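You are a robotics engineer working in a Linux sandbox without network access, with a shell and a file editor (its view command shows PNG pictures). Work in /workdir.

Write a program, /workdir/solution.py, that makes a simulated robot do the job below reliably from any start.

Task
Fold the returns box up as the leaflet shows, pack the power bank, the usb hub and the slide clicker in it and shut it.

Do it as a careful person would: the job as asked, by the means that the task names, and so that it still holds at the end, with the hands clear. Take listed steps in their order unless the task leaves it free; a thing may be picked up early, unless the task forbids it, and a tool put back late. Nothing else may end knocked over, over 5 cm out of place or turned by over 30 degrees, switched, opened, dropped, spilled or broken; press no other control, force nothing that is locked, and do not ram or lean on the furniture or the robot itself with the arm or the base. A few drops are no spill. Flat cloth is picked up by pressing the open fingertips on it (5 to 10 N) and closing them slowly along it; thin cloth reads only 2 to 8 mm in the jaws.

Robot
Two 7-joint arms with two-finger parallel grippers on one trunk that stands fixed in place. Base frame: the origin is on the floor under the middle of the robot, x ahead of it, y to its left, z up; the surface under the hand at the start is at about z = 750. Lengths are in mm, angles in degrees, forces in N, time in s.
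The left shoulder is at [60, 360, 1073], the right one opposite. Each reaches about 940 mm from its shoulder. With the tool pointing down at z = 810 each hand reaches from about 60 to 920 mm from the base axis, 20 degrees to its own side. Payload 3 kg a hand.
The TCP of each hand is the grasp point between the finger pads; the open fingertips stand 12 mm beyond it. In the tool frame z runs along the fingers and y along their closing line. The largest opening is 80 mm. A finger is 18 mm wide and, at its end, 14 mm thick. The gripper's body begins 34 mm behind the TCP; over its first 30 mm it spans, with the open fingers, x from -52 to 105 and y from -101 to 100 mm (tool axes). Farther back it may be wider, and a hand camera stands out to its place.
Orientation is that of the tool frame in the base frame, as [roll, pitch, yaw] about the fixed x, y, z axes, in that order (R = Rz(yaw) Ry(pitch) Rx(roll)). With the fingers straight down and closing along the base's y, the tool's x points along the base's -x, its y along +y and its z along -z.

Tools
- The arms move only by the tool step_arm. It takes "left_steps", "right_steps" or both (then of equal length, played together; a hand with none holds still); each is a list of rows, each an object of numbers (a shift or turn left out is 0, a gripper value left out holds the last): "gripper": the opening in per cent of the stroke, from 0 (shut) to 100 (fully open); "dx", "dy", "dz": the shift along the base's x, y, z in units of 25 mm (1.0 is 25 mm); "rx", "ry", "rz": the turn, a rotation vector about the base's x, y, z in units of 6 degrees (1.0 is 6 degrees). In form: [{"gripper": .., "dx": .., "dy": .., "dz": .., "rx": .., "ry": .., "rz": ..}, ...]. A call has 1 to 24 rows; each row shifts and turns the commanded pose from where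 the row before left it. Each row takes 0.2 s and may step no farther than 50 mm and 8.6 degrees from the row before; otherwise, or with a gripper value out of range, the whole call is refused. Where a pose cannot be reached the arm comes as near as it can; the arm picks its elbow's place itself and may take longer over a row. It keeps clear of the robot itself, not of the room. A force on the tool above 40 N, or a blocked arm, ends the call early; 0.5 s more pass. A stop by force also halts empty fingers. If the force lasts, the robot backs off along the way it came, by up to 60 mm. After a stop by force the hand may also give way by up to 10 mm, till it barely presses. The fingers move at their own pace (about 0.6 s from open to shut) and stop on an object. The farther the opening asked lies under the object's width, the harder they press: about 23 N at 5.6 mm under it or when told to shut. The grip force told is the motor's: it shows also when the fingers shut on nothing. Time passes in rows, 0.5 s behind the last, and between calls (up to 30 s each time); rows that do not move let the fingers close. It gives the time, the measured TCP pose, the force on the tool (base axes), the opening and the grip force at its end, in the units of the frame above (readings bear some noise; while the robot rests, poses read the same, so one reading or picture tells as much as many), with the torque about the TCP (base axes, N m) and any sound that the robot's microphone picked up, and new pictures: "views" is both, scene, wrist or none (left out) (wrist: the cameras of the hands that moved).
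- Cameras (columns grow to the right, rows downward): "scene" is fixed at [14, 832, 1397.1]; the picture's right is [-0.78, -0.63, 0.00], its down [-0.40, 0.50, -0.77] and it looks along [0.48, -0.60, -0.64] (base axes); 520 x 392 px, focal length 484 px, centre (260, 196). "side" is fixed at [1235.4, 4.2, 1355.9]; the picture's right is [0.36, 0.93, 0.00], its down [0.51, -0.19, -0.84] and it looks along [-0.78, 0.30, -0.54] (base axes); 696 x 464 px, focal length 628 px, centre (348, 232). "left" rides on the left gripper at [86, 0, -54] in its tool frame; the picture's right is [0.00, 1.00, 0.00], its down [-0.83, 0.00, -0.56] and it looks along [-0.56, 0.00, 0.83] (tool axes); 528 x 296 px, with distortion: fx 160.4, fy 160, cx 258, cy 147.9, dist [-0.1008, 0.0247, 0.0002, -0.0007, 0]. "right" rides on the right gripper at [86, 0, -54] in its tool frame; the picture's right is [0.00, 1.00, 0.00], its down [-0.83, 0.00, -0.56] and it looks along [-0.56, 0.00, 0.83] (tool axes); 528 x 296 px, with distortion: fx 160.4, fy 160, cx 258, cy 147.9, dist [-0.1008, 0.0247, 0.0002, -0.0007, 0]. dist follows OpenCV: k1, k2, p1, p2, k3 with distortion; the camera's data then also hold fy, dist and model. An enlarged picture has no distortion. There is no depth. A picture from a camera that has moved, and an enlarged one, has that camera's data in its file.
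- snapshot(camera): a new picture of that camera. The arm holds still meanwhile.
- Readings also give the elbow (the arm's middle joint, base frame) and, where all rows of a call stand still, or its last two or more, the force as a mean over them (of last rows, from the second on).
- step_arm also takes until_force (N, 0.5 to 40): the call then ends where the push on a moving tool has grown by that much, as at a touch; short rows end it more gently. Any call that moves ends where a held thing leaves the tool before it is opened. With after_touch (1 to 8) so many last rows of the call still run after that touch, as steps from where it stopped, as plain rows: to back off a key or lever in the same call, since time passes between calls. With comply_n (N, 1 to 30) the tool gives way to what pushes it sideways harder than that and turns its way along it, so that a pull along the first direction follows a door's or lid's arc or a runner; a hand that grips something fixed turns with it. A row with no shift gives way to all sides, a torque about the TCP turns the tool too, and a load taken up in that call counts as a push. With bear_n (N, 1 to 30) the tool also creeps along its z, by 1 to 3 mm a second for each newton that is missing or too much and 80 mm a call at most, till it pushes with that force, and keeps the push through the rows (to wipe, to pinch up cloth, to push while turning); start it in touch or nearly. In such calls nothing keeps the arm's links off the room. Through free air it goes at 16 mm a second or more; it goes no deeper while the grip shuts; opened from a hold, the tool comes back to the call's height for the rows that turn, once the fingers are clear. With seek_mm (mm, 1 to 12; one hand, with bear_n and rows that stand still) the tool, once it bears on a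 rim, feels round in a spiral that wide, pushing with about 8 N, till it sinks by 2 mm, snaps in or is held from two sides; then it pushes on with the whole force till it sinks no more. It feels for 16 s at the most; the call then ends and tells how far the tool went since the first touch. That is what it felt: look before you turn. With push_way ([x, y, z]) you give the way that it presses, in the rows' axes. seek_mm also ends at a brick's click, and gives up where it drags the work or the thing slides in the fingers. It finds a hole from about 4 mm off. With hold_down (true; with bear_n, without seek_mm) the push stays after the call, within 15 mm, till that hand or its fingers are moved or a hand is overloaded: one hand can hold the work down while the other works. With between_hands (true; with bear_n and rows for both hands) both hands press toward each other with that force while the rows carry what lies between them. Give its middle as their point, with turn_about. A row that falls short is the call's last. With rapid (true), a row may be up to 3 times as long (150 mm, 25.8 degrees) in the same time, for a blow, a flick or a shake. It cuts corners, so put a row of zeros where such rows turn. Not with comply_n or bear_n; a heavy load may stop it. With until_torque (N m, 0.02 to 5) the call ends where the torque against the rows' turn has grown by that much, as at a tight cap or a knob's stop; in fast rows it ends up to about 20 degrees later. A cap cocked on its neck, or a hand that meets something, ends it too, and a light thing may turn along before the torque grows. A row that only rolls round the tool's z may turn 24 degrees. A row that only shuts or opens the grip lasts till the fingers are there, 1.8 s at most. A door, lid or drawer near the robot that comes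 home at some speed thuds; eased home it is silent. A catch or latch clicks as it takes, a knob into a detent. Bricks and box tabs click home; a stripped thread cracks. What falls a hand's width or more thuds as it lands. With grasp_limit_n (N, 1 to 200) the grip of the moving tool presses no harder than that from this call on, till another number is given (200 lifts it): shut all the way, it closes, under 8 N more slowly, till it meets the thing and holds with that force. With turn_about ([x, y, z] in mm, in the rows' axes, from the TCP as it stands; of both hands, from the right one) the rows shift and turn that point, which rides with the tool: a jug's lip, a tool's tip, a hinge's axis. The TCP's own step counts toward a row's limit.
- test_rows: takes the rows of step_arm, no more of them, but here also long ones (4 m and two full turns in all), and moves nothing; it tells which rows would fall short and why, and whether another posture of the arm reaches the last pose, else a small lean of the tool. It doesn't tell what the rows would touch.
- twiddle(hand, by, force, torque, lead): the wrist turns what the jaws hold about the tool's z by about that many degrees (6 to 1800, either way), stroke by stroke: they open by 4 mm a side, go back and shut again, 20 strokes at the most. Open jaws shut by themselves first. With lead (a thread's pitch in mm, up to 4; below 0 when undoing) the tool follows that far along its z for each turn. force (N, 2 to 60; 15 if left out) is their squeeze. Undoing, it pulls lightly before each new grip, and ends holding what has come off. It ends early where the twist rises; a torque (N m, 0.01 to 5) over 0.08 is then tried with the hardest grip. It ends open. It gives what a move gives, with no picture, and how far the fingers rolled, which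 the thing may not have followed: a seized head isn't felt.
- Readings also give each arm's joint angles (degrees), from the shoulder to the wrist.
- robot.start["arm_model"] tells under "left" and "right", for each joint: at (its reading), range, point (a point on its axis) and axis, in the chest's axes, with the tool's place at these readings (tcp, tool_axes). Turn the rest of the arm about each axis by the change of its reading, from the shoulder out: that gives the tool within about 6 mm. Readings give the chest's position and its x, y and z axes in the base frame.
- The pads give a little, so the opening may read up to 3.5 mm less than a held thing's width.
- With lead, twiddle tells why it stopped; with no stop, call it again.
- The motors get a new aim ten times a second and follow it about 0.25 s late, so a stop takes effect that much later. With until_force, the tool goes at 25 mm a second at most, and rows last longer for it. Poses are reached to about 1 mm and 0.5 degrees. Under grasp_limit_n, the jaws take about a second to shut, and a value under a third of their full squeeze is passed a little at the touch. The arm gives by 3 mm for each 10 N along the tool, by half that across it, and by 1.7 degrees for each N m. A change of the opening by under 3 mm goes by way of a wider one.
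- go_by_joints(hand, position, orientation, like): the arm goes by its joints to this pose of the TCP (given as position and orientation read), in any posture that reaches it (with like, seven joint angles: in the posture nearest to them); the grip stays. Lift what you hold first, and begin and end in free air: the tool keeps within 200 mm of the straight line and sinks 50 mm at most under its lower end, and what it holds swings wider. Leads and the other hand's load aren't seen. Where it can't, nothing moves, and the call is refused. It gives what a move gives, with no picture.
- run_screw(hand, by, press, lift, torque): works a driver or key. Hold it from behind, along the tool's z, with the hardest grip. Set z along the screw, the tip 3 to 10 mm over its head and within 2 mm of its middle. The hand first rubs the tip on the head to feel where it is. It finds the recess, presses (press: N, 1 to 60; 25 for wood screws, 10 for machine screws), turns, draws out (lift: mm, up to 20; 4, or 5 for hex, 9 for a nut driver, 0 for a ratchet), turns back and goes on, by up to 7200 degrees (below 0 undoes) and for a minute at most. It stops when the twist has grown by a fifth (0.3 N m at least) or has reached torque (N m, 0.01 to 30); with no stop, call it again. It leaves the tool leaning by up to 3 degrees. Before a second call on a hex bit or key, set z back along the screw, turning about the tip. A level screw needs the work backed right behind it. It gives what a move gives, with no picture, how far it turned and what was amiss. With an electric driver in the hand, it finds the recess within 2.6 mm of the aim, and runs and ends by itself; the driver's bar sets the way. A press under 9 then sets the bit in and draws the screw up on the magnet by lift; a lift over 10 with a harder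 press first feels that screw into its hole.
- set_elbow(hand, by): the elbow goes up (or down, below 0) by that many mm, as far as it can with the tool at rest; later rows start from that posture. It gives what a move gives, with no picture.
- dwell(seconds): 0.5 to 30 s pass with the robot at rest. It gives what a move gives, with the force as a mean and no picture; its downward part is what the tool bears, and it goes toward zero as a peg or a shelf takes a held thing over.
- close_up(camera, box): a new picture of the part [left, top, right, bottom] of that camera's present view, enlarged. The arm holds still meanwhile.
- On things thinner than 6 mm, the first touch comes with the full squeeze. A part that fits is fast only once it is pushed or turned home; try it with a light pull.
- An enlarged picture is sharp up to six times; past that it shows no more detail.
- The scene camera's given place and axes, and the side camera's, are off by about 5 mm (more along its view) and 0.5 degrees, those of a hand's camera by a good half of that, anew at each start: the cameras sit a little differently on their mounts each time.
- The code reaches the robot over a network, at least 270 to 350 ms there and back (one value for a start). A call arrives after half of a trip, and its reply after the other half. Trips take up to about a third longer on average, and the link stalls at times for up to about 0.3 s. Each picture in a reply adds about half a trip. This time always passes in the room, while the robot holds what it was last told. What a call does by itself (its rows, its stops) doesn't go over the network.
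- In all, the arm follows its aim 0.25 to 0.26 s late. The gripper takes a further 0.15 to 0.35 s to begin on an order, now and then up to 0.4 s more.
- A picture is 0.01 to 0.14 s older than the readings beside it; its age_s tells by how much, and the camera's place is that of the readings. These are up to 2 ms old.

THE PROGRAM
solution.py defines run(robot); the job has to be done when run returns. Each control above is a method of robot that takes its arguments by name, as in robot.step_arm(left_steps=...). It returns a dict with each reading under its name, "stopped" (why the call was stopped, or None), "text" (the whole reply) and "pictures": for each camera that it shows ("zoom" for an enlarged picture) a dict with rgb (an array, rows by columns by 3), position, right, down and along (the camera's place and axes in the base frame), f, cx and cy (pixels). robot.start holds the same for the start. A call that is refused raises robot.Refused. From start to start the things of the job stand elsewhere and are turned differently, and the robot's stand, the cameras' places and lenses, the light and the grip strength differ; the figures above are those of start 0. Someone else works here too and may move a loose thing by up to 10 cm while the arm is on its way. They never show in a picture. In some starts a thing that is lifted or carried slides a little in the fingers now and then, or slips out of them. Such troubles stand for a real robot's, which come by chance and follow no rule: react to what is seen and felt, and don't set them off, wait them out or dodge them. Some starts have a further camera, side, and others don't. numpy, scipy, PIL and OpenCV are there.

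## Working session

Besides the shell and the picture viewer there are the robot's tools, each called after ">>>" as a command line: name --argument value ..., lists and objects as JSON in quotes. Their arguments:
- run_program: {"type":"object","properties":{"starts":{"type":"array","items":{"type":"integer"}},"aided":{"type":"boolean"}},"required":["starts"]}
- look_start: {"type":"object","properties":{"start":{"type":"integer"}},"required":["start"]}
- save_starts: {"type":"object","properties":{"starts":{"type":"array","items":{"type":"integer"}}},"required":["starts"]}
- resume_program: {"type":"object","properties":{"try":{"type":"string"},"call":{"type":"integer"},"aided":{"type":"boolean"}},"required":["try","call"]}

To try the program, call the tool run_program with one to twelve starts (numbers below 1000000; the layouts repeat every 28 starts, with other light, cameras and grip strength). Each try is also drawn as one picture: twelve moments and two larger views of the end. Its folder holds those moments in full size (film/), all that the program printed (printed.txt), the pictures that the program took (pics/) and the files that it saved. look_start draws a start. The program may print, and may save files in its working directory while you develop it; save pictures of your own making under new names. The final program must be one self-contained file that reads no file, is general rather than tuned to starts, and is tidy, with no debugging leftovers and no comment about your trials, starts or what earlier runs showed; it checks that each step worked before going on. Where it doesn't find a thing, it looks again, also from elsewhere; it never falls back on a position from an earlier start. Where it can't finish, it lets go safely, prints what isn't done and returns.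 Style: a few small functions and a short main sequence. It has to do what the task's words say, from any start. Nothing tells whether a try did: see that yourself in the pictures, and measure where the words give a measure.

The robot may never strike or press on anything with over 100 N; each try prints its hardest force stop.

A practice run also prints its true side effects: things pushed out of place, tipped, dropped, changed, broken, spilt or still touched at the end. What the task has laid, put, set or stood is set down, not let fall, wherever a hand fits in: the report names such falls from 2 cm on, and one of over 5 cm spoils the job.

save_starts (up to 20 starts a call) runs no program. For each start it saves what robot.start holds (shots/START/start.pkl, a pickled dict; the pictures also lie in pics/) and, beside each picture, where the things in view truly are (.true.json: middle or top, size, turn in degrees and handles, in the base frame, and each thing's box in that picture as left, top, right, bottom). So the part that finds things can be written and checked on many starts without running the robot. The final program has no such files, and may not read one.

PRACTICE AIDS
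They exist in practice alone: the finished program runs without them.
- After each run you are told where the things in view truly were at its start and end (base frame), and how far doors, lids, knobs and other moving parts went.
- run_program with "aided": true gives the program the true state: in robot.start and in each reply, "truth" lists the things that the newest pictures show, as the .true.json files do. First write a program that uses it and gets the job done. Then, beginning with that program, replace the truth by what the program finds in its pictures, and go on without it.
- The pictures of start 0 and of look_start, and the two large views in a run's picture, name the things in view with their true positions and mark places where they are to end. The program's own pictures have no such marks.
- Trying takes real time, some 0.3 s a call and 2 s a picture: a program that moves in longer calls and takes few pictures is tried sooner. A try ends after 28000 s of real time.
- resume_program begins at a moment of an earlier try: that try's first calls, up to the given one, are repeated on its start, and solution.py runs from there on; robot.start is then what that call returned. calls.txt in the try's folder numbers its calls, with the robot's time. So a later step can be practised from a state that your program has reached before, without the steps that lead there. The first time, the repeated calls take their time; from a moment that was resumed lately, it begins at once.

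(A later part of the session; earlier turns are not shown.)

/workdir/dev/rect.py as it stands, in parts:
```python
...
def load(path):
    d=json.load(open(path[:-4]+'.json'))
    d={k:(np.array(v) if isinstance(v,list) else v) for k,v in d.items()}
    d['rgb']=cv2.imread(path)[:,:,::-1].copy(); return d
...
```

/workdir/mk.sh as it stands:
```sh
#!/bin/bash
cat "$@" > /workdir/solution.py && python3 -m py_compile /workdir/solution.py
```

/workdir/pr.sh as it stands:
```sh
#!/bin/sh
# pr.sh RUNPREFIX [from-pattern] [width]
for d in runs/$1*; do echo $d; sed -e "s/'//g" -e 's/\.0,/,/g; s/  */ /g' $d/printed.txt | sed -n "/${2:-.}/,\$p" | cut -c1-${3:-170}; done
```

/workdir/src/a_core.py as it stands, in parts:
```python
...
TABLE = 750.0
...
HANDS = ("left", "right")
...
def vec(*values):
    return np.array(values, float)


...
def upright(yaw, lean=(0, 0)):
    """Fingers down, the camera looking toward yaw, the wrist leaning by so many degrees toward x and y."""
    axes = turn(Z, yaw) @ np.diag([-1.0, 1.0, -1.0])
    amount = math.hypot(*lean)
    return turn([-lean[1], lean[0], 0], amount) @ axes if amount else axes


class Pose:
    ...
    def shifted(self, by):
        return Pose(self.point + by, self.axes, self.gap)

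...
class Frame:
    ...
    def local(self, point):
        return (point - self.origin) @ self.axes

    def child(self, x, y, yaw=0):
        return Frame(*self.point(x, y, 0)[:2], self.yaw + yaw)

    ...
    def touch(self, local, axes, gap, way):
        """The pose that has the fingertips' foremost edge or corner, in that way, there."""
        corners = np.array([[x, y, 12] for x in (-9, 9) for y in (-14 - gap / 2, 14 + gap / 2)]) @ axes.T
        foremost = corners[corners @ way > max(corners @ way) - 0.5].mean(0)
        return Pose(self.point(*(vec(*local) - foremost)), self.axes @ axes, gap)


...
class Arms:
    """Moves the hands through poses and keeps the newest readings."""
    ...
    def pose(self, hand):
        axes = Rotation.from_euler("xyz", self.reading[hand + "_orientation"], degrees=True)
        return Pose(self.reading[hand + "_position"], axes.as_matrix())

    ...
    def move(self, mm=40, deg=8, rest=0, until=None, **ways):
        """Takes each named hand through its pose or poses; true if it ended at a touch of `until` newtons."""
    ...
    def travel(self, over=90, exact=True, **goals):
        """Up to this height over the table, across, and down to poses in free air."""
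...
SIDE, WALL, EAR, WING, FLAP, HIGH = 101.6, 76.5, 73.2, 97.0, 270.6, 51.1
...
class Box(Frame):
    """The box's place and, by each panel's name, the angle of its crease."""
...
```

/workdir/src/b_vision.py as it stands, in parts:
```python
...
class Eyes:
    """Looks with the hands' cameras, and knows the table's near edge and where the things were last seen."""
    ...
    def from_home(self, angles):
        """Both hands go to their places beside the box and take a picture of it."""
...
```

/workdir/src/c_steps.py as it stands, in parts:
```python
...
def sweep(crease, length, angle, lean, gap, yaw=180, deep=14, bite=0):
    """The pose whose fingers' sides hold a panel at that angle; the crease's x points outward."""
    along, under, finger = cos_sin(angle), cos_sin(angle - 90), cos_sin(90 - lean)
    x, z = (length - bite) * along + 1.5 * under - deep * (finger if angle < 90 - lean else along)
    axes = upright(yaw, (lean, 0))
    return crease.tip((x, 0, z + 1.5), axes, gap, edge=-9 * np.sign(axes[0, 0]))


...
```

>>> run_program --starts '[7,17,27,6,8]' --aided true

```text
start 7: the program ran to its end; ended at 490 s after 178 calls; force stops 0; side effects: none; picture: runs/058_start7/film.png
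truly, at the start (base frame, mm): returns box middle [705.0, 333.0, 751.0], turned -4.0 degrees; power bank middle [700.0, 49.0, 760.0], turned 137.0 degrees; returns box inside top [705.0, 335.0, 753.0], turned -4.0 degrees; usb hub middle [683.0, -108.0, 759.0], turned 33.0 degrees; slide clicker middle [798.0, -98.0, 760.0], turned 151.0 degrees; returns box left back ear middle [586.0, 444.0, 751.0], turned to 0.0 degrees (shut 90.0, open 0.0); returns box left side middle [578.0, 343.0, 751.0], turned to 0.0 degrees (shut 90.0, open 0.0); returns box left lid wing middle [604.0, 544.0, 751.0], turned to 0.0 degrees (shut 90.0, open 0.0); returns box back wall middle [713.0, 435.0, 751.0], turned to -0.0 degrees (shut 90.0, open 0.0); returns box left front ear middle [570.0, 241.0, 751.0], turned to -0.0 degrees (shut 90.0, open 0.0); returns box lid middle [720.0, 532.0, 751.0], turned to 0.0 degrees (shut 90.0, open 0.0); returns box front wall middle [697.0, 231.0, 751.0], turned to -0.0 degrees (shut 90.0, open 0.0); returns box lid flap middle [727.0, 624.0, 751.0], turned to 0.0 degrees (shut 90.0, open 0.0); returns box wall top middle [695.0, 202.0, 751.0], turned to -0.0 degrees (shut 90.0, open 0.0); returns box inner wall middle [692.0, 174.0, 751.0], turned to -0.0 degrees (shut 90.0, open 0.0); returns box right back ear middle [839.0, 425.0, 751.0], turned to 0.0 degrees (shut 90.0, open 0.0)
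truly, at the end (base frame, mm): returns box middle [705.0, 333.0, 751.0], turned -4.0 degrees; power bank middle [700.0, 49.0, 760.0], turned 137.0 degrees; returns box inside top [705.0, 335.0, 753.0], turned -4.0 degrees; usb hub middle [683.0, -108.0, 759.0], turned 33.0 degrees; slide clicker middle [798.0, -98.0, 760.0], turned 151.0 degrees; returns box left front ear middle [570.0, 241.0, 751.0], turned to -0.0 degrees (shut 90.0, open 0.0); returns box inner wall middle [692.0, 174.0, 751.0], turned to -0.0 degrees (shut 90.0, open 0.0); returns box wall top middle [695.0, 202.0, 751.0], turned to -0.0 degrees (shut 90.0, open 0.0); returns box left side middle [578.0, 343.0, 751.0], turned to 0.0 degrees (shut 90.0, open 0.0); returns box front wall middle [697.0, 231.0, 751.0], turned to -0.0 degrees (shut 90.0, open 0.0); returns box left back ear middle [586.0, 444.0, 751.0], turned to 0.0 degrees (shut 90.0, open 0.0)
truly, parts that move: returns box left back ear turns from 90 (shut) to 0 (open) degrees: 0 at the start, 0 to 0 on the way, 0 at the end; returns box left side turns from 90 (shut) to 0 (open) degrees: 0 at the start, 0 to 0 on the way, 0 at the end; returns box left lid wing turns from 90 (shut) to 0 (open) degrees: 0 at the start, 0 to 0 on the way, 0 at the end; returns box back wall turns from 90 (shut) to 0 (open) degrees: -0 at the start, -0 to -0 on the way, -0 at the end; returns box left front ear turns from 90 (shut) to 0 (open) degrees: -0 at the start, -0 to -0 on the way, -0 at the end; returns box lid turns from 90 (shut) to 0 (open) degrees: 0 at the start, 0 to 0 on the way, 0 at the end; returns box front wall turns from 90 (shut) to 0 (open) degrees: -0 at the start, -0 to -0 on the way, -0 at the end; returns box lid flap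 turns from 90 (shut) to 0 (open) degrees: 0 at the start, 0 to 0 on the way, 0 at the end
edge 267 [386.  -2. 790.]
raise_far_panels [15, 12, 1, -78, 114, 94]; fold_near_side [26, 34, 61, -64, 108, 85]; fold_far_side [32, 34, -18, -34, 120, 88]; fold_front_ears [9, 28, -24, -3, 21, 2]; fold_back_ears [-3, 16, 2, 12, 16, 61]; raise_front [14, 18, 36, 0, 5, 52]; roll_front [12, 11, 66, 12, 42, -28]; fold_far_wing [18, -4, 8, 38, 23, -58]; fold_near_wing [12, -8, 71, -45, 130, 19]; raise_flap [7, 24, 3, -32, -9, 25]; fold_flap [6, 111, 19, 36, 20, -16]; raise_lid [-23, 80, 28, 6, 2, 93]; crease_lid [-36, 7, 33, 1, 3, 87]; slide_tray [-26, -18, 23, 5, 6, -1]; tuck_lid [6, 21, 74, 6, -8, 76]; press_lid [-26, -17, 24, 7, 25, -5];

start 17: the program ran to its end; ended at 488 s after 175 calls; force stops 0; side effects: none; picture: runs/058_start17/film.png
truly, at the start (base frame, mm): returns box middle [621.0, 165.0, 751.0], turned 25.0 degrees; power bank middle [887.0, -57.0, 760.0], turned -21.0 degrees; returns box inside top [620.0, 167.0, 753.0], turned 25.0 degrees; usb hub middle [468.0, -227.0, 759.0], turned -97.0 degrees; slide clicker middle [618.0, -130.0, 760.0], turned -143.0 degrees; returns box left lid wing middle [431.0, 301.0, 751.0], turned to 0.0 degrees (shut 90.0, open 0.0); returns box left back ear middle [463.0, 205.0, 751.0], turned to 0.0 degrees (shut 90.0, open 0.0); returns box lid middle [538.0, 346.0, 751.0], turned to -0.0 degrees (shut 90.0, open 0.0); returns box back wall middle [578.0, 258.0, 751.0], turned to -0.0 degrees (shut 90.0, open 0.0); returns box lid flap middle [499.0, 430.0, 751.0], turned to -0.0 degrees (shut 90.0, open 0.0); returns box left side middle [506.0, 112.0, 751.0], turned to 0.0 degrees (shut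 90.0, open 0.0); returns box right lid wing middle [642.0, 398.0, 751.0], turned to 0.0 degrees (shut 90.0, open 0.0); returns box right back ear middle [694.0, 311.0, 751.0], turned to 0.0 degrees (shut 90.0, open 0.0); returns box inner wall middle [688.0, 20.0, 751.0], turned to -0.0 degrees (shut 90.0, open 0.0); returns box right side middle [737.0, 218.0, 751.0], turned to 0.0 degrees (shut 90.0, open 0.0); returns box left front ear middle [549.0, 19.0, 751.0], turned to -0.0 degrees (shut 90.0, open 0.0)
truly, at the end (base frame, mm): returns box middle [621.0, 165.0, 751.0], turned 25.0 degrees; power bank middle [887.0, -57.0, 760.0], turned -21.0 degrees; returns box inside top [620.0, 167.0, 753.0], turned 25.0 degrees; usb hub middle [468.0, -227.0, 759.0], turned -97.0 degrees; slide clicker middle [618.0, -130.0, 760.0], turned -143.0 degrees; returns box left side middle [506.0, 112.0, 751.0], turned to 0.0 degrees (shut 90.0, open 0.0); returns box left front ear middle [549.0, 19.0, 751.0], turned to -0.0 degrees (shut 90.0, open 0.0); returns box left back ear middle [463.0, 205.0, 751.0], turned to 0.0 degrees (shut 90.0, open 0.0); returns box front wall middle [664.0, 72.0, 751.0], turned to -0.0 degrees (shut 90.0, open 0.0); returns box left lid wing middle [431.0, 301.0, 751.0], turned to 0.0 degrees (shut 90.0, open 0.0); returns box wall top middle [676.0, 46.0, 751.0], turned to -0.0 degrees (shut 90.0, open 0.0); returns box inner wall middle [688.0, 20.0, 751.0], turned to -0.0 degrees (shut 90.0, open 0.0); returns box back wall middle [578.0, 258.0, 751.0], turned to -0.0 degrees (shut 90.0, open 0.0); returns box lid middle [538.0, 346.0, 751.0], turned to -0.0 degrees (shut 90.0, open 0.0); returns box lid flap middle [499.0, 430.0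, 751.0], turned to -0.0 degrees (shut 90.0, open 0.0); returns box right side middle [737.0, 218.0, 751.0], turned to 0.0 degrees (shut 90.0, open 0.0)
truly, parts that move: returns box left lid wing turns from 90 (shut) to 0 (open) degrees: 0 at the start, 0 to 0 on the way, 0 at the end; returns box left back ear turns from 90 (shut) to 0 (open) degrees: 0 at the start, 0 to 0 on the way, 0 at the end; returns box lid turns from 90 (shut) to 0 (open) degrees: -0 at the start, -0 to -0 on the way, -0 at the end; returns box back wall turns from 90 (shut) to 0 (open) degrees: -0 at the start, -0 to -0 on the way, -0 at the end; returns box lid flap turns from 90 (shut) to 0 (open) degrees: -0 at the start, -0 to -0 on the way, -0 at the end; returns box left side turns from 90 (shut) to 0 (open) degrees: 0 at the start, 0 to 0 on the way, 0 at the end; returns box right lid wing turns from 90 (shut) to 0 (open) degrees: 0 at the start, 0 to 0 on the way, 0 at the end; returns box right back ear turns from 90 (shut) to 0 (open) degrees: 0 at the start, 0 to 0 on the way, 0 at the end
edge 310 [429.  18. 790.]
raise_far_panels [19, 2, 3, -47, 128, 71]; fold_near_side [25, 22, 58, -38, 118, 58]; fold_far_side [38, 39, -25, 24, 32, -11]; fold_front_ears [13, 30, -30, 3, 25, -2]; fold_back_ears [0, 28, 0, 16, 23, 41]; raise_front [19, 30, 22, 6, 16, 46]; roll_front [15, 27, 47, 19, 37, -32]; fold_far_wing [23, 11, -4, 42, 21, -56]; 
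FAIL fold_near_wing right  17: the arm would meet the other arm; short by 4.0 mm and 1.0 degrees) [ 55. 258.  12.] [-155.  198.   76.] [  -3.   15.   13.  148.   56.   22. -132.] [ 36.  33.  41. 116. -65.  50. 116.] [ 220.  351. 1356.] [ 209. -188. 1303.]
raise_flap [11, 24, -3, -33, -11, 25]; fold_flap [4, 56, 26, 40, 18, -13]; raise_lid [-18, 91, 23, 11, 6, 87]; crease_lid [-28, 12, 35, 6, 8, 82]; slide_tray [-26, -10, 26, 5, 6, -1]; tuck_lid [6, 29, 74, 6, -9, 76]; press_lid [-26, -9, 27, 7, 24, -5];

start 27: the program ran to its end; ended at 482 s after 178 calls; force stops 0; side effects: none; picture: runs/058_start27/film.png
truly, at the start (base frame, mm): returns box middle [568.0, 173.0, 751.0], turned 18.0 degrees; power bank middle [525.0, -84.0, 760.0], turned 13.0 degrees; returns box inside top [567.0, 174.0, 753.0], turned 18.0 degrees; usb hub middle [836.0, -21.0, 759.0], turned 110.0 degrees; slide clicker middle [683.0, -94.0, 760.0], turned -177.0 degrees; returns box back wall middle [535.0, 270.0, 751.0], turned to -0.0 degrees (shut 90.0, open 0.0); returns box lid middle [505.0, 362.0, 751.0], turned to -0.0 degrees (shut 90.0, open 0.0); returns box left back ear middle [415.0, 229.0, 751.0], turned to 0.0 degrees (shut 90.0, open 0.0); returns box left lid wing middle [393.0, 328.0, 751.0], turned to 0.0 degrees (shut 90.0, open 0.0); returns box right lid wing middle [614.0, 401.0, 751.0], turned to 0.0 degrees (shut 90.0, open 0.0); returns box right back ear middle [656.0, 309.0, 751.0], turned to 0.0 degrees (shut 90.0, open 0.0); returns box lid flap middle [476.0, 449.0, 751.0], turned to 0.0 degrees (shut 90.0, open 0.0); returns box left side middle [447.0, 132.0, 751.0], turned to 0.0 degrees (shut 90.0, open 0.0); returns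 box right side middle [688.0, 213.0, 751.0], turned to 0.0 degrees (shut 90.0, open 0.0); returns box front wall middle [600.0, 75.0, 751.0], turned to -0.0 degrees (shut 90.0, open 0.0); returns box left front ear middle [479.0, 35.0, 751.0], turned to -0.0 degrees (shut 90.0, open 0.0)
truly, at the end (base frame, mm): returns box middle [568.0, 173.0, 751.0], turned 18.0 degrees; power bank middle [525.0, -84.0, 760.0], turned 13.0 degrees; returns box inside top [567.0, 174.0, 753.0], turned 18.0 degrees; usb hub middle [836.0, -21.0, 759.0], turned 110.0 degrees; slide clicker middle [683.0, -94.0, 760.0], turned -177.0 degrees; returns box left front ear middle [479.0, 35.0, 751.0], turned to -0.0 degrees (shut 90.0, open 0.0); returns box left side middle [447.0, 132.0, 751.0], turned to 0.0 degrees (shut 90.0, open 0.0); returns box wall top middle [609.0, 48.0, 751.0], turned to -0.0 degrees (shut 90.0, open 0.0); returns box front wall middle [600.0, 75.0, 751.0], turned to -0.0 degrees (shut 90.0, open 0.0); returns box inner wall middle [618.0, 21.0, 751.0], turned to -0.0 degrees (shut 90.0, open 0.0); returns box left back ear middle [415.0, 229.0, 751.0], turned to 0.0 degrees (shut 90.0, open 0.0); returns box back wall middle [535.0, 270.0, 751.0], turned to -0.0 degrees (shut 90.0, open 0.0); returns box right front ear middle [720.0, 115.0, 751.0], turned to -0.0 degrees (shut 90.0, open 0.0); returns box left lid wing middle [393.0, 328.0, 751.0], turned to 0.0 degrees (shut 90.0, open 0.0); returns box right side middle [688.0, 213.0, 751.0], turned to 0.0 degrees (shut 90.0, open 0.0); returns box lid middle [505.0, 362.0, 751.0], turned to -0.0 degrees (shut 90.0, open 0.0)
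truly, parts that move: returns box back wall turns from 90 (shut) to 0 (open) degrees: -0 at the start, -0 to -0 on the way, -0 at the end; returns box lid turns from 90 (shut) to 0 (open) degrees: -0 at the start, -0 to -0 on the way, -0 at the end; returns box left back ear turns from 90 (shut) to 0 (open) degrees: 0 at the start, 0 to 0 on the way, 0 at the end; returns box left lid wing turns from 90 (shut) to 0 (open) degrees: 0 at the start, 0 to 0 on the way, 0 at the end; returns box right lid wing turns from 90 (shut) to 0 (open) degrees: 0 at the start, 0 to 0 on the way, 0 at the end; returns box right back ear turns from 90 (shut) to 0 (open) degrees: 0 at the start, 0 to 0 on the way, 0 at the end; returns box lid flap turns from 90 (shut) to 0 (open) degrees: 0 at the start, 0 to 0 on the way, 0 at the end; returns box left side turns from 90 (shut) to 0 (open) degrees: 0 at the start, 0 to 0 on the way, 0 at the end
edge 370 [489.  37. 790.]
raise_far_panels [26, 9, -2, -46, 132, 65]; fold_near_side [30, 26, 39, -38, 125, 52]; fold_far_side [48, 46, -36, 31, 34, -20]; fold_front_ears [45, 66, -73, 14, 40, -17]; fold_back_ears [45, 82, -63, 25, 32, 6]; raise_front [44, 59, -36, 17, 38, 23]; roll_front [34, 51, -44, 30, 42, -40]; fold_far_wing [64, 69, -64, 50, 27, -58]; fold_near_wing [48, 59, -46, -61, 124, 43]; raise_flap [-43, 113, 62, -32, 10, 38]; fold_flap [12, 40, 10, 52, 32, -31]; raise_lid [-21, 113, 23, 25, 45, 66]; crease_lid [76, 106, -56, 22, 52, 60]; slide_tray [83, 123, -36, 12, 36, -13]; tuck_lid [56, 70, -22, 13, 26, 65]; press_lid [82, 122, -33, 20, 53, -26];

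start 6: the program ran to its end; ended at 479 s after 179 calls; force stops 0; side effects: none; picture: runs/058_start6/film.png
truly, at the start (base frame, mm): returns box middle [576.0, 181.0, 751.0], turned -21.0 degrees; power bank middle [845.0, -191.0, 760.0], turned -126.0 degrees; returns box inside top [576.0, 182.0, 753.0], turned -21.0 degrees; usb hub middle [501.0, -98.0, 759.0], turned -65.0 degrees; slide clicker middle [694.0, -152.0, 760.0], turned -65.0 degrees; returns box left back ear middle [494.0, 322.0, 751.0], turned to 0.0 degrees (shut 90.0, open 0.0); returns box left side middle [457.0, 227.0, 751.0], turned to 0.0 degrees (shut 90.0, open 0.0); returns box back wall middle [613.0, 276.0, 751.0], turned to -0.0 degrees (shut 90.0, open 0.0); returns box left lid wing middle [540.0, 412.0, 751.0], turned to 0.0 degrees (shut 90.0, open 0.0); returns box left front ear middle [420.0, 131.0, 751.0], turned to -0.0 degrees (shut 90.0, open 0.0); returns box lid middle [648.0, 367.0, 751.0], turned to 0.0 degrees (shut 90.0, open 0.0); returns box front wall middle [539.0, 85.0, 751.0], turned to -0.0 degrees (shut 90.0, open 0.0); returns box wall top middle [528.0, 59.0, 751.0], turned to -0.0 degrees (shut 90.0, open 0.0); returns box right back ear middle [731.0, 230.0, 751.0], turned to 0.0 degrees (shut 90.0, open 0.0); returns box right side middle [694.0, 135.0, 751.0], turned to 0.0 degrees (shut 90.0, open 0.0); returns box inner wall middle [518.0, 32.0, 751.0], turned to -0.0 degrees (shut 90.0, open 0.0)
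truly, at the end (base frame, mm): returns box middle [576.0, 181.0, 751.0], turned -21.0 degrees; power bank middle [845.0, -191.0, 760.0], turned -126.0 degrees; returns box inside top [576.0, 182.0, 753.0], turned -21.0 degrees; usb hub middle [501.0, -98.0, 759.0], turned -65.0 degrees; slide clicker middle [694.0, -152.0, 760.0], turned -65.0 degrees; returns box inner wall middle [518.0, 32.0, 751.0], turned to -0.0 degrees (shut 90.0, open 0.0); returns box wall top middle [528.0, 59.0, 751.0], turned to -0.0 degrees (shut 90.0, open 0.0); returns box front wall middle [539.0, 85.0, 751.0], turned to -0.0 degrees (shut 90.0, open 0.0); returns box left front ear middle [420.0, 131.0, 751.0], turned to -0.0 degrees (shut 90.0, open 0.0); returns box right front ear middle [657.0, 39.0, 751.0], turned to -0.0 degrees (shut 90.0, open 0.0); returns box left side middle [457.0, 227.0, 751.0], turned to 0.0 degrees (shut 90.0, open 0.0); returns box right side middle [694.0, 135.0, 751.0], turned to 0.0 degrees (shut 90.0, open 0.0); returns box back wall middle [613.0, 276.0, 751.0], turned to -0.0 degrees (shut 90.0, open 0.0); returns box left back ear middle [494.0, 322.0, 751.0], turned to 0.0 degrees (shut 90.0, open 0.0); returns box right back ear middle [731.0, 230.0, 751.0], turned to 0.0 degrees (shut 90.0, open 0.0); returns box lid middle [648.0, 367.0, 751.0], turned to 0.0 degrees (shut 90.0, open 0.0)
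truly, parts that move: returns box left back ear turns from 90 (shut) to 0 (open) degrees: 0 at the start, 0 to 0 on the way, 0 at the end; returns box left side turns from 90 (shut) to 0 (open) degrees: 0 at the start, 0 to 0 on the way, 0 at the end; returns box back wall turns from 90 (shut) to 0 (open) degrees: -0 at the start, -0 to -0 on the way, -0 at the end; returns box left lid wing turns from 90 (shut) to 0 (open) degrees: 0 at the start, 0 to 0 on the way, 0 at the end; returns box left front ear turns from 90 (shut) to 0 (open) degrees: -0 at the start, -0 to -0 on the way, -0 at the end; returns box lid turns from 90 (shut) to 0 (open) degrees: 0 at the start, 0 to 0 on the way, 0 at the end; returns box front wall turns from 90 (shut) to 0 (open) degrees: -0 at the start, -0 to -0 on the way, -0 at the end; returns box wall top turns from 90 (shut) to 0 (open) degrees: -0 at the start, -0 to -0 on the way, -0 at the end
edge 430 [542.  51. 790.]
raise_far_panels [32, 11, -5, -57, 125, 76]; fold_near_side [35, 25, 29, -50, 120, 66]; fold_far_side [59, 53, -45, -42, 135, 70]; fold_front_ears [62, 71, -80, 25, 47, -29]; fold_back_ears [58, 82, -70, 35, 39, -21]; raise_front [58, 66, -50, 31, 49, -8]; roll_front [50, 60, -61, -54, 116, 36]; fold_far_wing [72, 72, -68, -73, 123, 52]; fold_near_wing [62, 65, -56, -72, 118, 56]; raise_flap [-54, 112, 67, -34, 19, 44]; fold_flap [20, 43, -9, 62, 39, -38]; raise_lid [-52, 101, 54, 42, 57, 18]; crease_lid [-11, 45, 37, -29, 133, 86]; slide_tray [-27, 18, 39, -35, 116, 46]; tuck_lid [41, 63, 18, -28, 131, 79]; press_lid [68, 122, -23, -22, 141, 22];

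start 8: the program ran to its end; ended at 480 s after 180 calls; force stops 0; side effects: none; picture: runs/058_start8/film.png
truly, at the start (base frame, mm): returns box middle [704.0, 194.0, 751.0], turned -1.0 degrees; power bank middle [481.0, -118.0, 760.0], turned 20.0 degrees; returns box inside top [704.0, 196.0, 753.0], turned -1.0 degrees; usb hub middle [605.0, -81.0, 759.0], turned -60.0 degrees; slide clicker middle [799.0, -72.0, 760.0], turned 72.0 degrees; returns box left back ear middle [579.0, 298.0, 751.0], turned to 0.0 degrees (shut 90.0, open 0.0); returns box left lid wing middle [591.0, 398.0, 751.0], turned to 0.0 degrees (shut 90.0, open 0.0); returns box back wall middle [706.0, 296.0, 751.0], turned to -0.0 degrees (shut 90.0, open 0.0); returns box lid middle [707.0, 393.0, 751.0], turned to 0.0 degrees (shut 90.0, open 0.0); returns box left side middle [577.0, 196.0, 751.0], turned to 0.0 degrees (shut 90.0, open 0.0); returns box lid flap middle [709.0, 486.0, 751.0], turned to 0.0 degrees (shut 90.0, open 0.0); returns box right lid wing middle [824.0, 395.0, 751.0], turned to 0.0 degrees (shut 90.0, open 0.0); returns box left front ear middle [576.0, 93.0, 751.0], turned to -0.0 degrees (shut 90.0, open 0.0); returns box right back ear middle [833.0, 294.0, 751.0], turned to 0.0 degrees (shut 90.0, open 0.0); returns box front wall middle [703.0, 92.0, 751.0], turned to -0.0 degrees (shut 90.0, open 0.0); returns box inner wall middle [702.0, 35.0, 751.0], turned to -0.0 degrees (shut 90.0, open 0.0)
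truly, at the end (base frame, mm): returns box middle [704.0, 194.0, 751.0], turned -1.0 degrees; power bank middle [481.0, -118.0, 760.0], turned 20.0 degrees; returns box inside top [704.0, 196.0, 753.0], turned -1.0 degrees; usb hub middle [605.0, -81.0, 759.0], turned -60.0 degrees; slide clicker middle [799.0, -72.0, 760.0], turned 72.0 degrees; returns box left front ear middle [576.0, 93.0, 751.0], turned to -0.0 degrees (shut 90.0, open 0.0); returns box inner wall middle [702.0, 35.0, 751.0], turned to -0.0 degrees (shut 90.0, open 0.0); returns box wall top middle [702.0, 63.0, 751.0], turned to -0.0 degrees (shut 90.0, open 0.0); returns box front wall middle [703.0, 92.0, 751.0], turned to -0.0 degrees (shut 90.0, open 0.0); returns box left side middle [577.0, 196.0, 751.0], turned to 0.0 degrees (shut 90.0, open 0.0); returns box left back ear middle [579.0, 298.0, 751.0], turned to 0.0 degrees (shut 90.0, open 0.0); returns box right front ear middle [830.0, 90.0, 751.0], turned to -0.0 degrees (shut 90.0, open 0.0); returns box back wall middle [706.0, 296.0, 751.0], turned to -0.0 degrees (shut 90.0, open 0.0); returns box right side middle [832.0, 192.0, 751.0], turned to 0.0 degrees (shut 90.0, open 0.0); returns box left lid wing middle [591.0, 398.0, 751.0], turned to 0.0 degrees (shut 90.0, open 0.0); returns box right back ear middle [833.0, 294.0, 751.0], turned to 0.0 degrees (shut 90.0, open 0.0)
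truly, parts that move: returns box left back ear turns from 90 (shut) to 0 (open) degrees: 0 at the start, 0 to 0 on the way, 0 at the end; returns box left lid wing turns from 90 (shut) to 0 (open) degrees: 0 at the start, 0 to 0 on the way, 0 at the end; returns box back wall turns from 90 (shut) to 0 (open) degrees: -0 at the start, -0 to -0 on the way, -0 at the end; returns box lid turns from 90 (shut) to 0 (open) degrees: 0 at the start, 0 to 0 on the way, 0 at the end; returns box left side turns from 90 (shut) to 0 (open) degrees: 0 at the start, 0 to 0 on the way, 0 at the end; returns box lid flap turns from 90 (shut) to 0 (open) degrees: 0 at the start, 0 to 0 on the way, 0 at the end; returns box right lid wing turns from 90 (shut) to 0 (open) degrees: 0 at the start, 0 to 0 on the way, 0 at the end; returns box left front ear turns from 90 (shut) to 0 (open) degrees: -0 at the start, -0 to -0 on the way, -0 at the end
edge 480 [579.  63. 790.]
raise_far_panels [38, 18, -12, -52, 131, 64]; fold_near_side [40, 28, 17, -46, 126, 53]; fold_far_side [68, 60, -53, 44, 38, -30]; fold_front_ears [73, 74, -84, 33, 48, -35]; fold_back_ears [65, 83, -74, 42, 42, -29]; raise_front [66, 69, -55, 39, 51, -19]; roll_front [61, 65, -67, -61, 115, 39]; fold_far_wing [77, 74, -71, -78, 121, 54]; fold_near_wing [70, 68, -61, -75, 116, 56]; raise_flap [30, 25, -14, -35, 22, 48]; fold_flap [20, 23, 6, 69, 41, -39]; raise_lid [23, -24, 7, 48, 55, 4]; crease_lid [-2, -52, 26, 50, 62, -9]; slide_tray [-44, -49, 0, 37, 57, -42]; tuck_lid [26, -24, 70, 55, 64, -7]; press_lid [-47, -51, 0, -37, 126, 40];
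```

```bash
cd /workdir; cat > dev/fk.py <<'E'
import pickle, numpy as np
from scipy.spatial.transform import Rotation as R
np.set_printoptions(precision=0, suppress=True, linewidth=200)
M=pickle.load(open('/workdir/shots/17/start.pkl','rb'))['arm_model']
def fk(h,q):
    m=M[h]; P=np.array(m['point']+[m['tcp']]); A=np.array(m['axis']); T=np.array(m['tool_axes'])
    for k in range(7):
        r=R.from_rotvec(A[k]*np.radians(q[k]-m['at'][k])).as_matrix()
        P[k+1:]=(P[k+1:]-P[k])@r.T+P[k]; A[k+1:]=A[k+1:]@r.T; T=T@r.T
    return P+(0,0,1073),T
if __name__=='__main__':
    for h,q in(('left',[-3,15,13,148,56,22,-132]),('right',[36,33,41,116,-65,50,116])):
        P,T=fk(h,q); print(h,P[[1,2,3,4,6,7]],T.round(2)*100)
E
python3 dev/fk.py; ./pr.sh 057_start9 fold_near_wing 260 | head -3
```

```text
left [[  60.  360. 1073.]
 [ 142.  364. 1378.]
 [ 220.  350. 1357.]
 [ 408.  298. 1016.]
 [ 473.  315.  895.]
 [ 474.  278.  802.]] [[ -3.  93. -37.]
 [100.   3.   0.]
 [  2. -37. -93.]]
right [[  60. -360. 1073.]
 [ 199. -259. 1338.]
 [ 210. -184. 1304.]
 [ 216.  130. 1068.]
 [ 221.  207.  954.]
 [ 263.  208.  863.]] [[-91.  -7. -42.]
 [ -7. 100.  -2.]
 [ 42.   1. -91.]]
runs/057_start9
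fold_near_wing: right hand out of reach, approached as far as the arm can: row 17 (row 17: the arm would meet the other arm; short by 39.0 mm and 7.0 degrees)
The right hand could not back off: right hand out of reach, approached as far as the arm can: row 2 (row 2: the arm would meet the other arm; short by 5.0 mm and 0.0 degrees)
```

```bash
cd /workdir; cat > dev/t2.py <<'E'
np.set_printoptions(precision=0, suppress=True, linewidth=200)
def run(robot):
    global TABLE
    arms=Arms(robot); eyes=Eyes(arms); TABLE=775.; Eyes.shoot=lambda *a:None
    def J(): return [np.array(arms.reading[h+'_joint angles'])[[1,2,4]] for h in HANDS]
    H={'none':None,'old':((56,262),upright(-90,(0,22)),24),'yaw0':((56,240),upright(0,(20,10)),24),'lean':((60,262),upright(-90,(12,22)),0)}
    for x,y in((386,-2),(392,30),(429,18),(445,35)):
        eyes.box=box=Box(x,y,2)
        for name,h in H.items():
            for lean in (25,):
                eyes.from_home({})
                try:
                    if h: arms.travel(exact=False,left=box.touch((*h[0],3),h[1],h[2],-Z))
                    at=lambda a,b=0:sweep(box.child(-WING,203,180),44,a,lean,20,180,14,b)
                    arms.travel(62,exact=False,right=at(0,-10)); arms.move(right=[at(a) for a in(30,60,106)])
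                    print(x,y,name,lean,'ok',*J())
                except Trouble as e:
                    print(x,y,name,lean,str(e)[-75:],box.local(arms.pose('right').point),*J())
                    try: arms.move(left=arms.aim['left'].shifted(vec(20,40,50)),right=arms.aim['right'].shifted(vec(20,-60,50)))
                    except Trouble: pass
E
./mk.sh src/a_core.py src/b_vision.py src/c_steps.py dev/t2.py
```

```text
(no output)
```

>>> run_program --starts '[7]' --aided true

```text
start 7: the program ran to its end; ended at 205 s after 60 calls; force stops 0; side effects: none; picture: runs/059_start7/film.png
truly, at the start (base frame, mm): returns box middle [705.0, 333.0, 751.0], turned -4.0 degrees; power bank middle [700.0, 49.0, 760.0], turned 137.0 degrees; returns box inside top [705.0, 335.0, 753.0], turned -4.0 degrees; usb hub middle [683.0, -108.0, 759.0], turned 33.0 degrees; slide clicker middle [798.0, -98.0, 760.0], turned 151.0 degrees; returns box left back ear middle [586.0, 444.0, 751.0], turned to 0.0 degrees (shut 90.0, open 0.0); returns box left side middle [578.0, 343.0, 751.0], turned to 0.0 degrees (shut 90.0, open 0.0); returns box left lid wing middle [604.0, 544.0, 751.0], turned to 0.0 degrees (shut 90.0, open 0.0); returns box back wall middle [713.0, 435.0, 751.0], turned to -0.0 degrees (shut 90.0, open 0.0); returns box left front ear middle [570.0, 241.0, 751.0], turned to -0.0 degrees (shut 90.0, open 0.0); returns box lid middle [720.0, 532.0, 751.0], turned to 0.0 degrees (shut 90.0, open 0.0); returns box front wall middle [697.0, 231.0, 751.0], turned to -0.0 degrees (shut 90.0, open 0.0); returns box lid flap middle [727.0, 624.0, 751.0], turned to 0.0 degrees (shut 90.0, open 0.0); returns box wall top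 middle [695.0, 202.0, 751.0], turned to -0.0 degrees (shut 90.0, open 0.0); returns box inner wall middle [692.0, 174.0, 751.0], turned to -0.0 degrees (shut 90.0, open 0.0); returns box right back ear middle [839.0, 425.0, 751.0], turned to 0.0 degrees (shut 90.0, open 0.0)
truly, at the end (base frame, mm): returns box middle [705.0, 333.0, 751.0], turned -4.0 degrees; power bank middle [700.0, 49.0, 760.0], turned 137.0 degrees; returns box inside top [705.0, 335.0, 753.0], turned -4.0 degrees; usb hub middle [683.0, -108.0, 759.0], turned 33.0 degrees; slide clicker middle [798.0, -98.0, 760.0], turned 151.0 degrees; returns box left side middle [578.0, 343.0, 751.0], turned to 0.0 degrees (shut 90.0, open 0.0); returns box left front ear middle [570.0, 241.0, 751.0], turned to -0.0 degrees (shut 90.0, open 0.0); returns box left back ear middle [586.0, 444.0, 751.0], turned to 0.0 degrees (shut 90.0, open 0.0); returns box front wall middle [697.0, 231.0, 751.0], turned to -0.0 degrees (shut 90.0, open 0.0); returns box back wall middle [713.0, 435.0, 751.0], turned to -0.0 degrees (shut 90.0, open 0.0); returns box left lid wing middle [604.0, 544.0, 751.0], turned to 0.0 degrees (shut 90.0, open 0.0); returns box wall top middle [695.0, 202.0, 751.0], turned to -0.0 degrees (shut 90.0, open 0.0); returns box inner wall middle [692.0, 174.0, 751.0], turned to -0.0 degrees (shut 90.0, open 0.0); returns box lid middle [720.0, 532.0, 751.0], turned to 0.0 degrees (shut 90.0, open 0.0); returns box right side middle [831.0, 323.0, 751.0], turned to 0.0 degrees (shut 90.0, open 0.0); returns box right front ear middle [823.0, 221.0, 751.0], turned to -0.0 degrees (shut 90.0, open 0.0)
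truly, parts that move: returns box left back ear turns from 90 (shut) to 0 (open) degrees: 0 at the start, 0 to 0 on the way, 0 at the end; returns box left side turns from 90 (shut) to 0 (open) degrees: 0 at the start, 0 to 0 on the way, 0 at the end; returns box left lid wing turns from 90 (shut) to 0 (open) degrees: 0 at the start, 0 to 0 on the way, 0 at the end; returns box back wall turns from 90 (shut) to 0 (open) degrees: -0 at the start, -0 to -0 on the way, -0 at the end; returns box left front ear turns from 90 (shut) to 0 (open) degrees: -0 at the start, -0 to -0 on the way, -0 at the end; returns box lid turns from 90 (shut) to 0 (open) degrees: 0 at the start, 0 to 0 on the way, 0 at the end; returns box front wall turns from 90 (shut) to 0 (open) degrees: -0 at the start, -0 to -0 on the way, -0 at the end; returns box lid flap turns from 90 (shut) to 0 (open) degrees: 0 at the start, 0 to 0 on the way, 0 at the end
386 -2 none 25 ok [-30. -24.  13.] [-49. 129.  29.]
386 -2 old 25 ok [ 14. -11.  73.] [ 40. -42.   3.]
386 -2 yaw0 25 row 17: the arm would meet the other arm; short by 11.0 mm and 2.0 degrees) [-155.  195.   79.] [17. 14. 19.] [ 30. -44.  -7.]
386 -2 lean 25 ok [14. -6. 50.] [ 42. -43.   8.]
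392 30 none 25 row 17: the arm would meet the other arm; short by 15.0 mm and 3.0 degrees) [-155.  190.   79.] [-30. -23.  11.] [ 40. -50.  12.]
392 30 old 25  12: the arm would meet the robot's body; short by 23.0 mm and 4.0 degrees) [-92.  39. 183.] [ 14. -14.  71.] [ 65. -96.  68.]
392 30 yaw0 25  14: the arm would meet the robot's body; short by 22.0 mm and 4.0 degrees) [-114.   95.  144.] [17.  9. 20.] [ 56. -84.  63.]
392 30 lean 25  14: the arm would meet the robot's body; short by 36.0 mm and 7.0 degrees) [-112.   84.  149.] [ 14. -14.  48.] [ 58. -86.  65.]
429 18 none 25  13: the arm would meet the robot's body; short by 35.0 mm and 6.0 degrees) [-107.   61.  169.] [-32. -28.  10.] [ 64. -92.  69.]
429 18 old 25  13: the arm would meet the robot's body; short by 25.0 mm and 4.0 degrees) [-114.   68.  162.] [ 18. -14.  67.] [ 62. -90.  69.]
429 18 yaw0 25  13: the arm would meet the robot's body; short by 35.0 mm and 6.0 degrees) [-110.   58.  169.] [21.  5. 20.] [ 63. -92.  69.]
429 18 lean 25  13: the arm would meet the robot's body; short by 36.0 mm and 6.0 degrees) [-110.   57.  170.] [ 17. -14.  47.] [ 64. -92.  69.]
445 35 none 25  13: the arm would meet the robot's body; short by 34.0 mm and 6.0 degrees) [-112.   58.  169.] [-32. -29.   8.] [ 65. -91.  70.]
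445 35 old 25  13: the arm would meet the robot's body; short by 12.0 mm and 2.0 degrees) [-119.   76.  158.] [ 19. -18.  65.] [ 63. -88.  68.]
445 35 yaw0 25  15: the arm would meet the robot's body; short by 37.0 mm and 6.0 degrees) [-136.  111.  131.] [22. -1. 21.] [ 58. -79.  63.]
445 35 lean 25  13: the arm would meet the robot's body; short by 23.0 mm and 4.0 degrees) [-116.   67.  163.] [ 20. -18.  47.] [ 64. -89.  69.]
```

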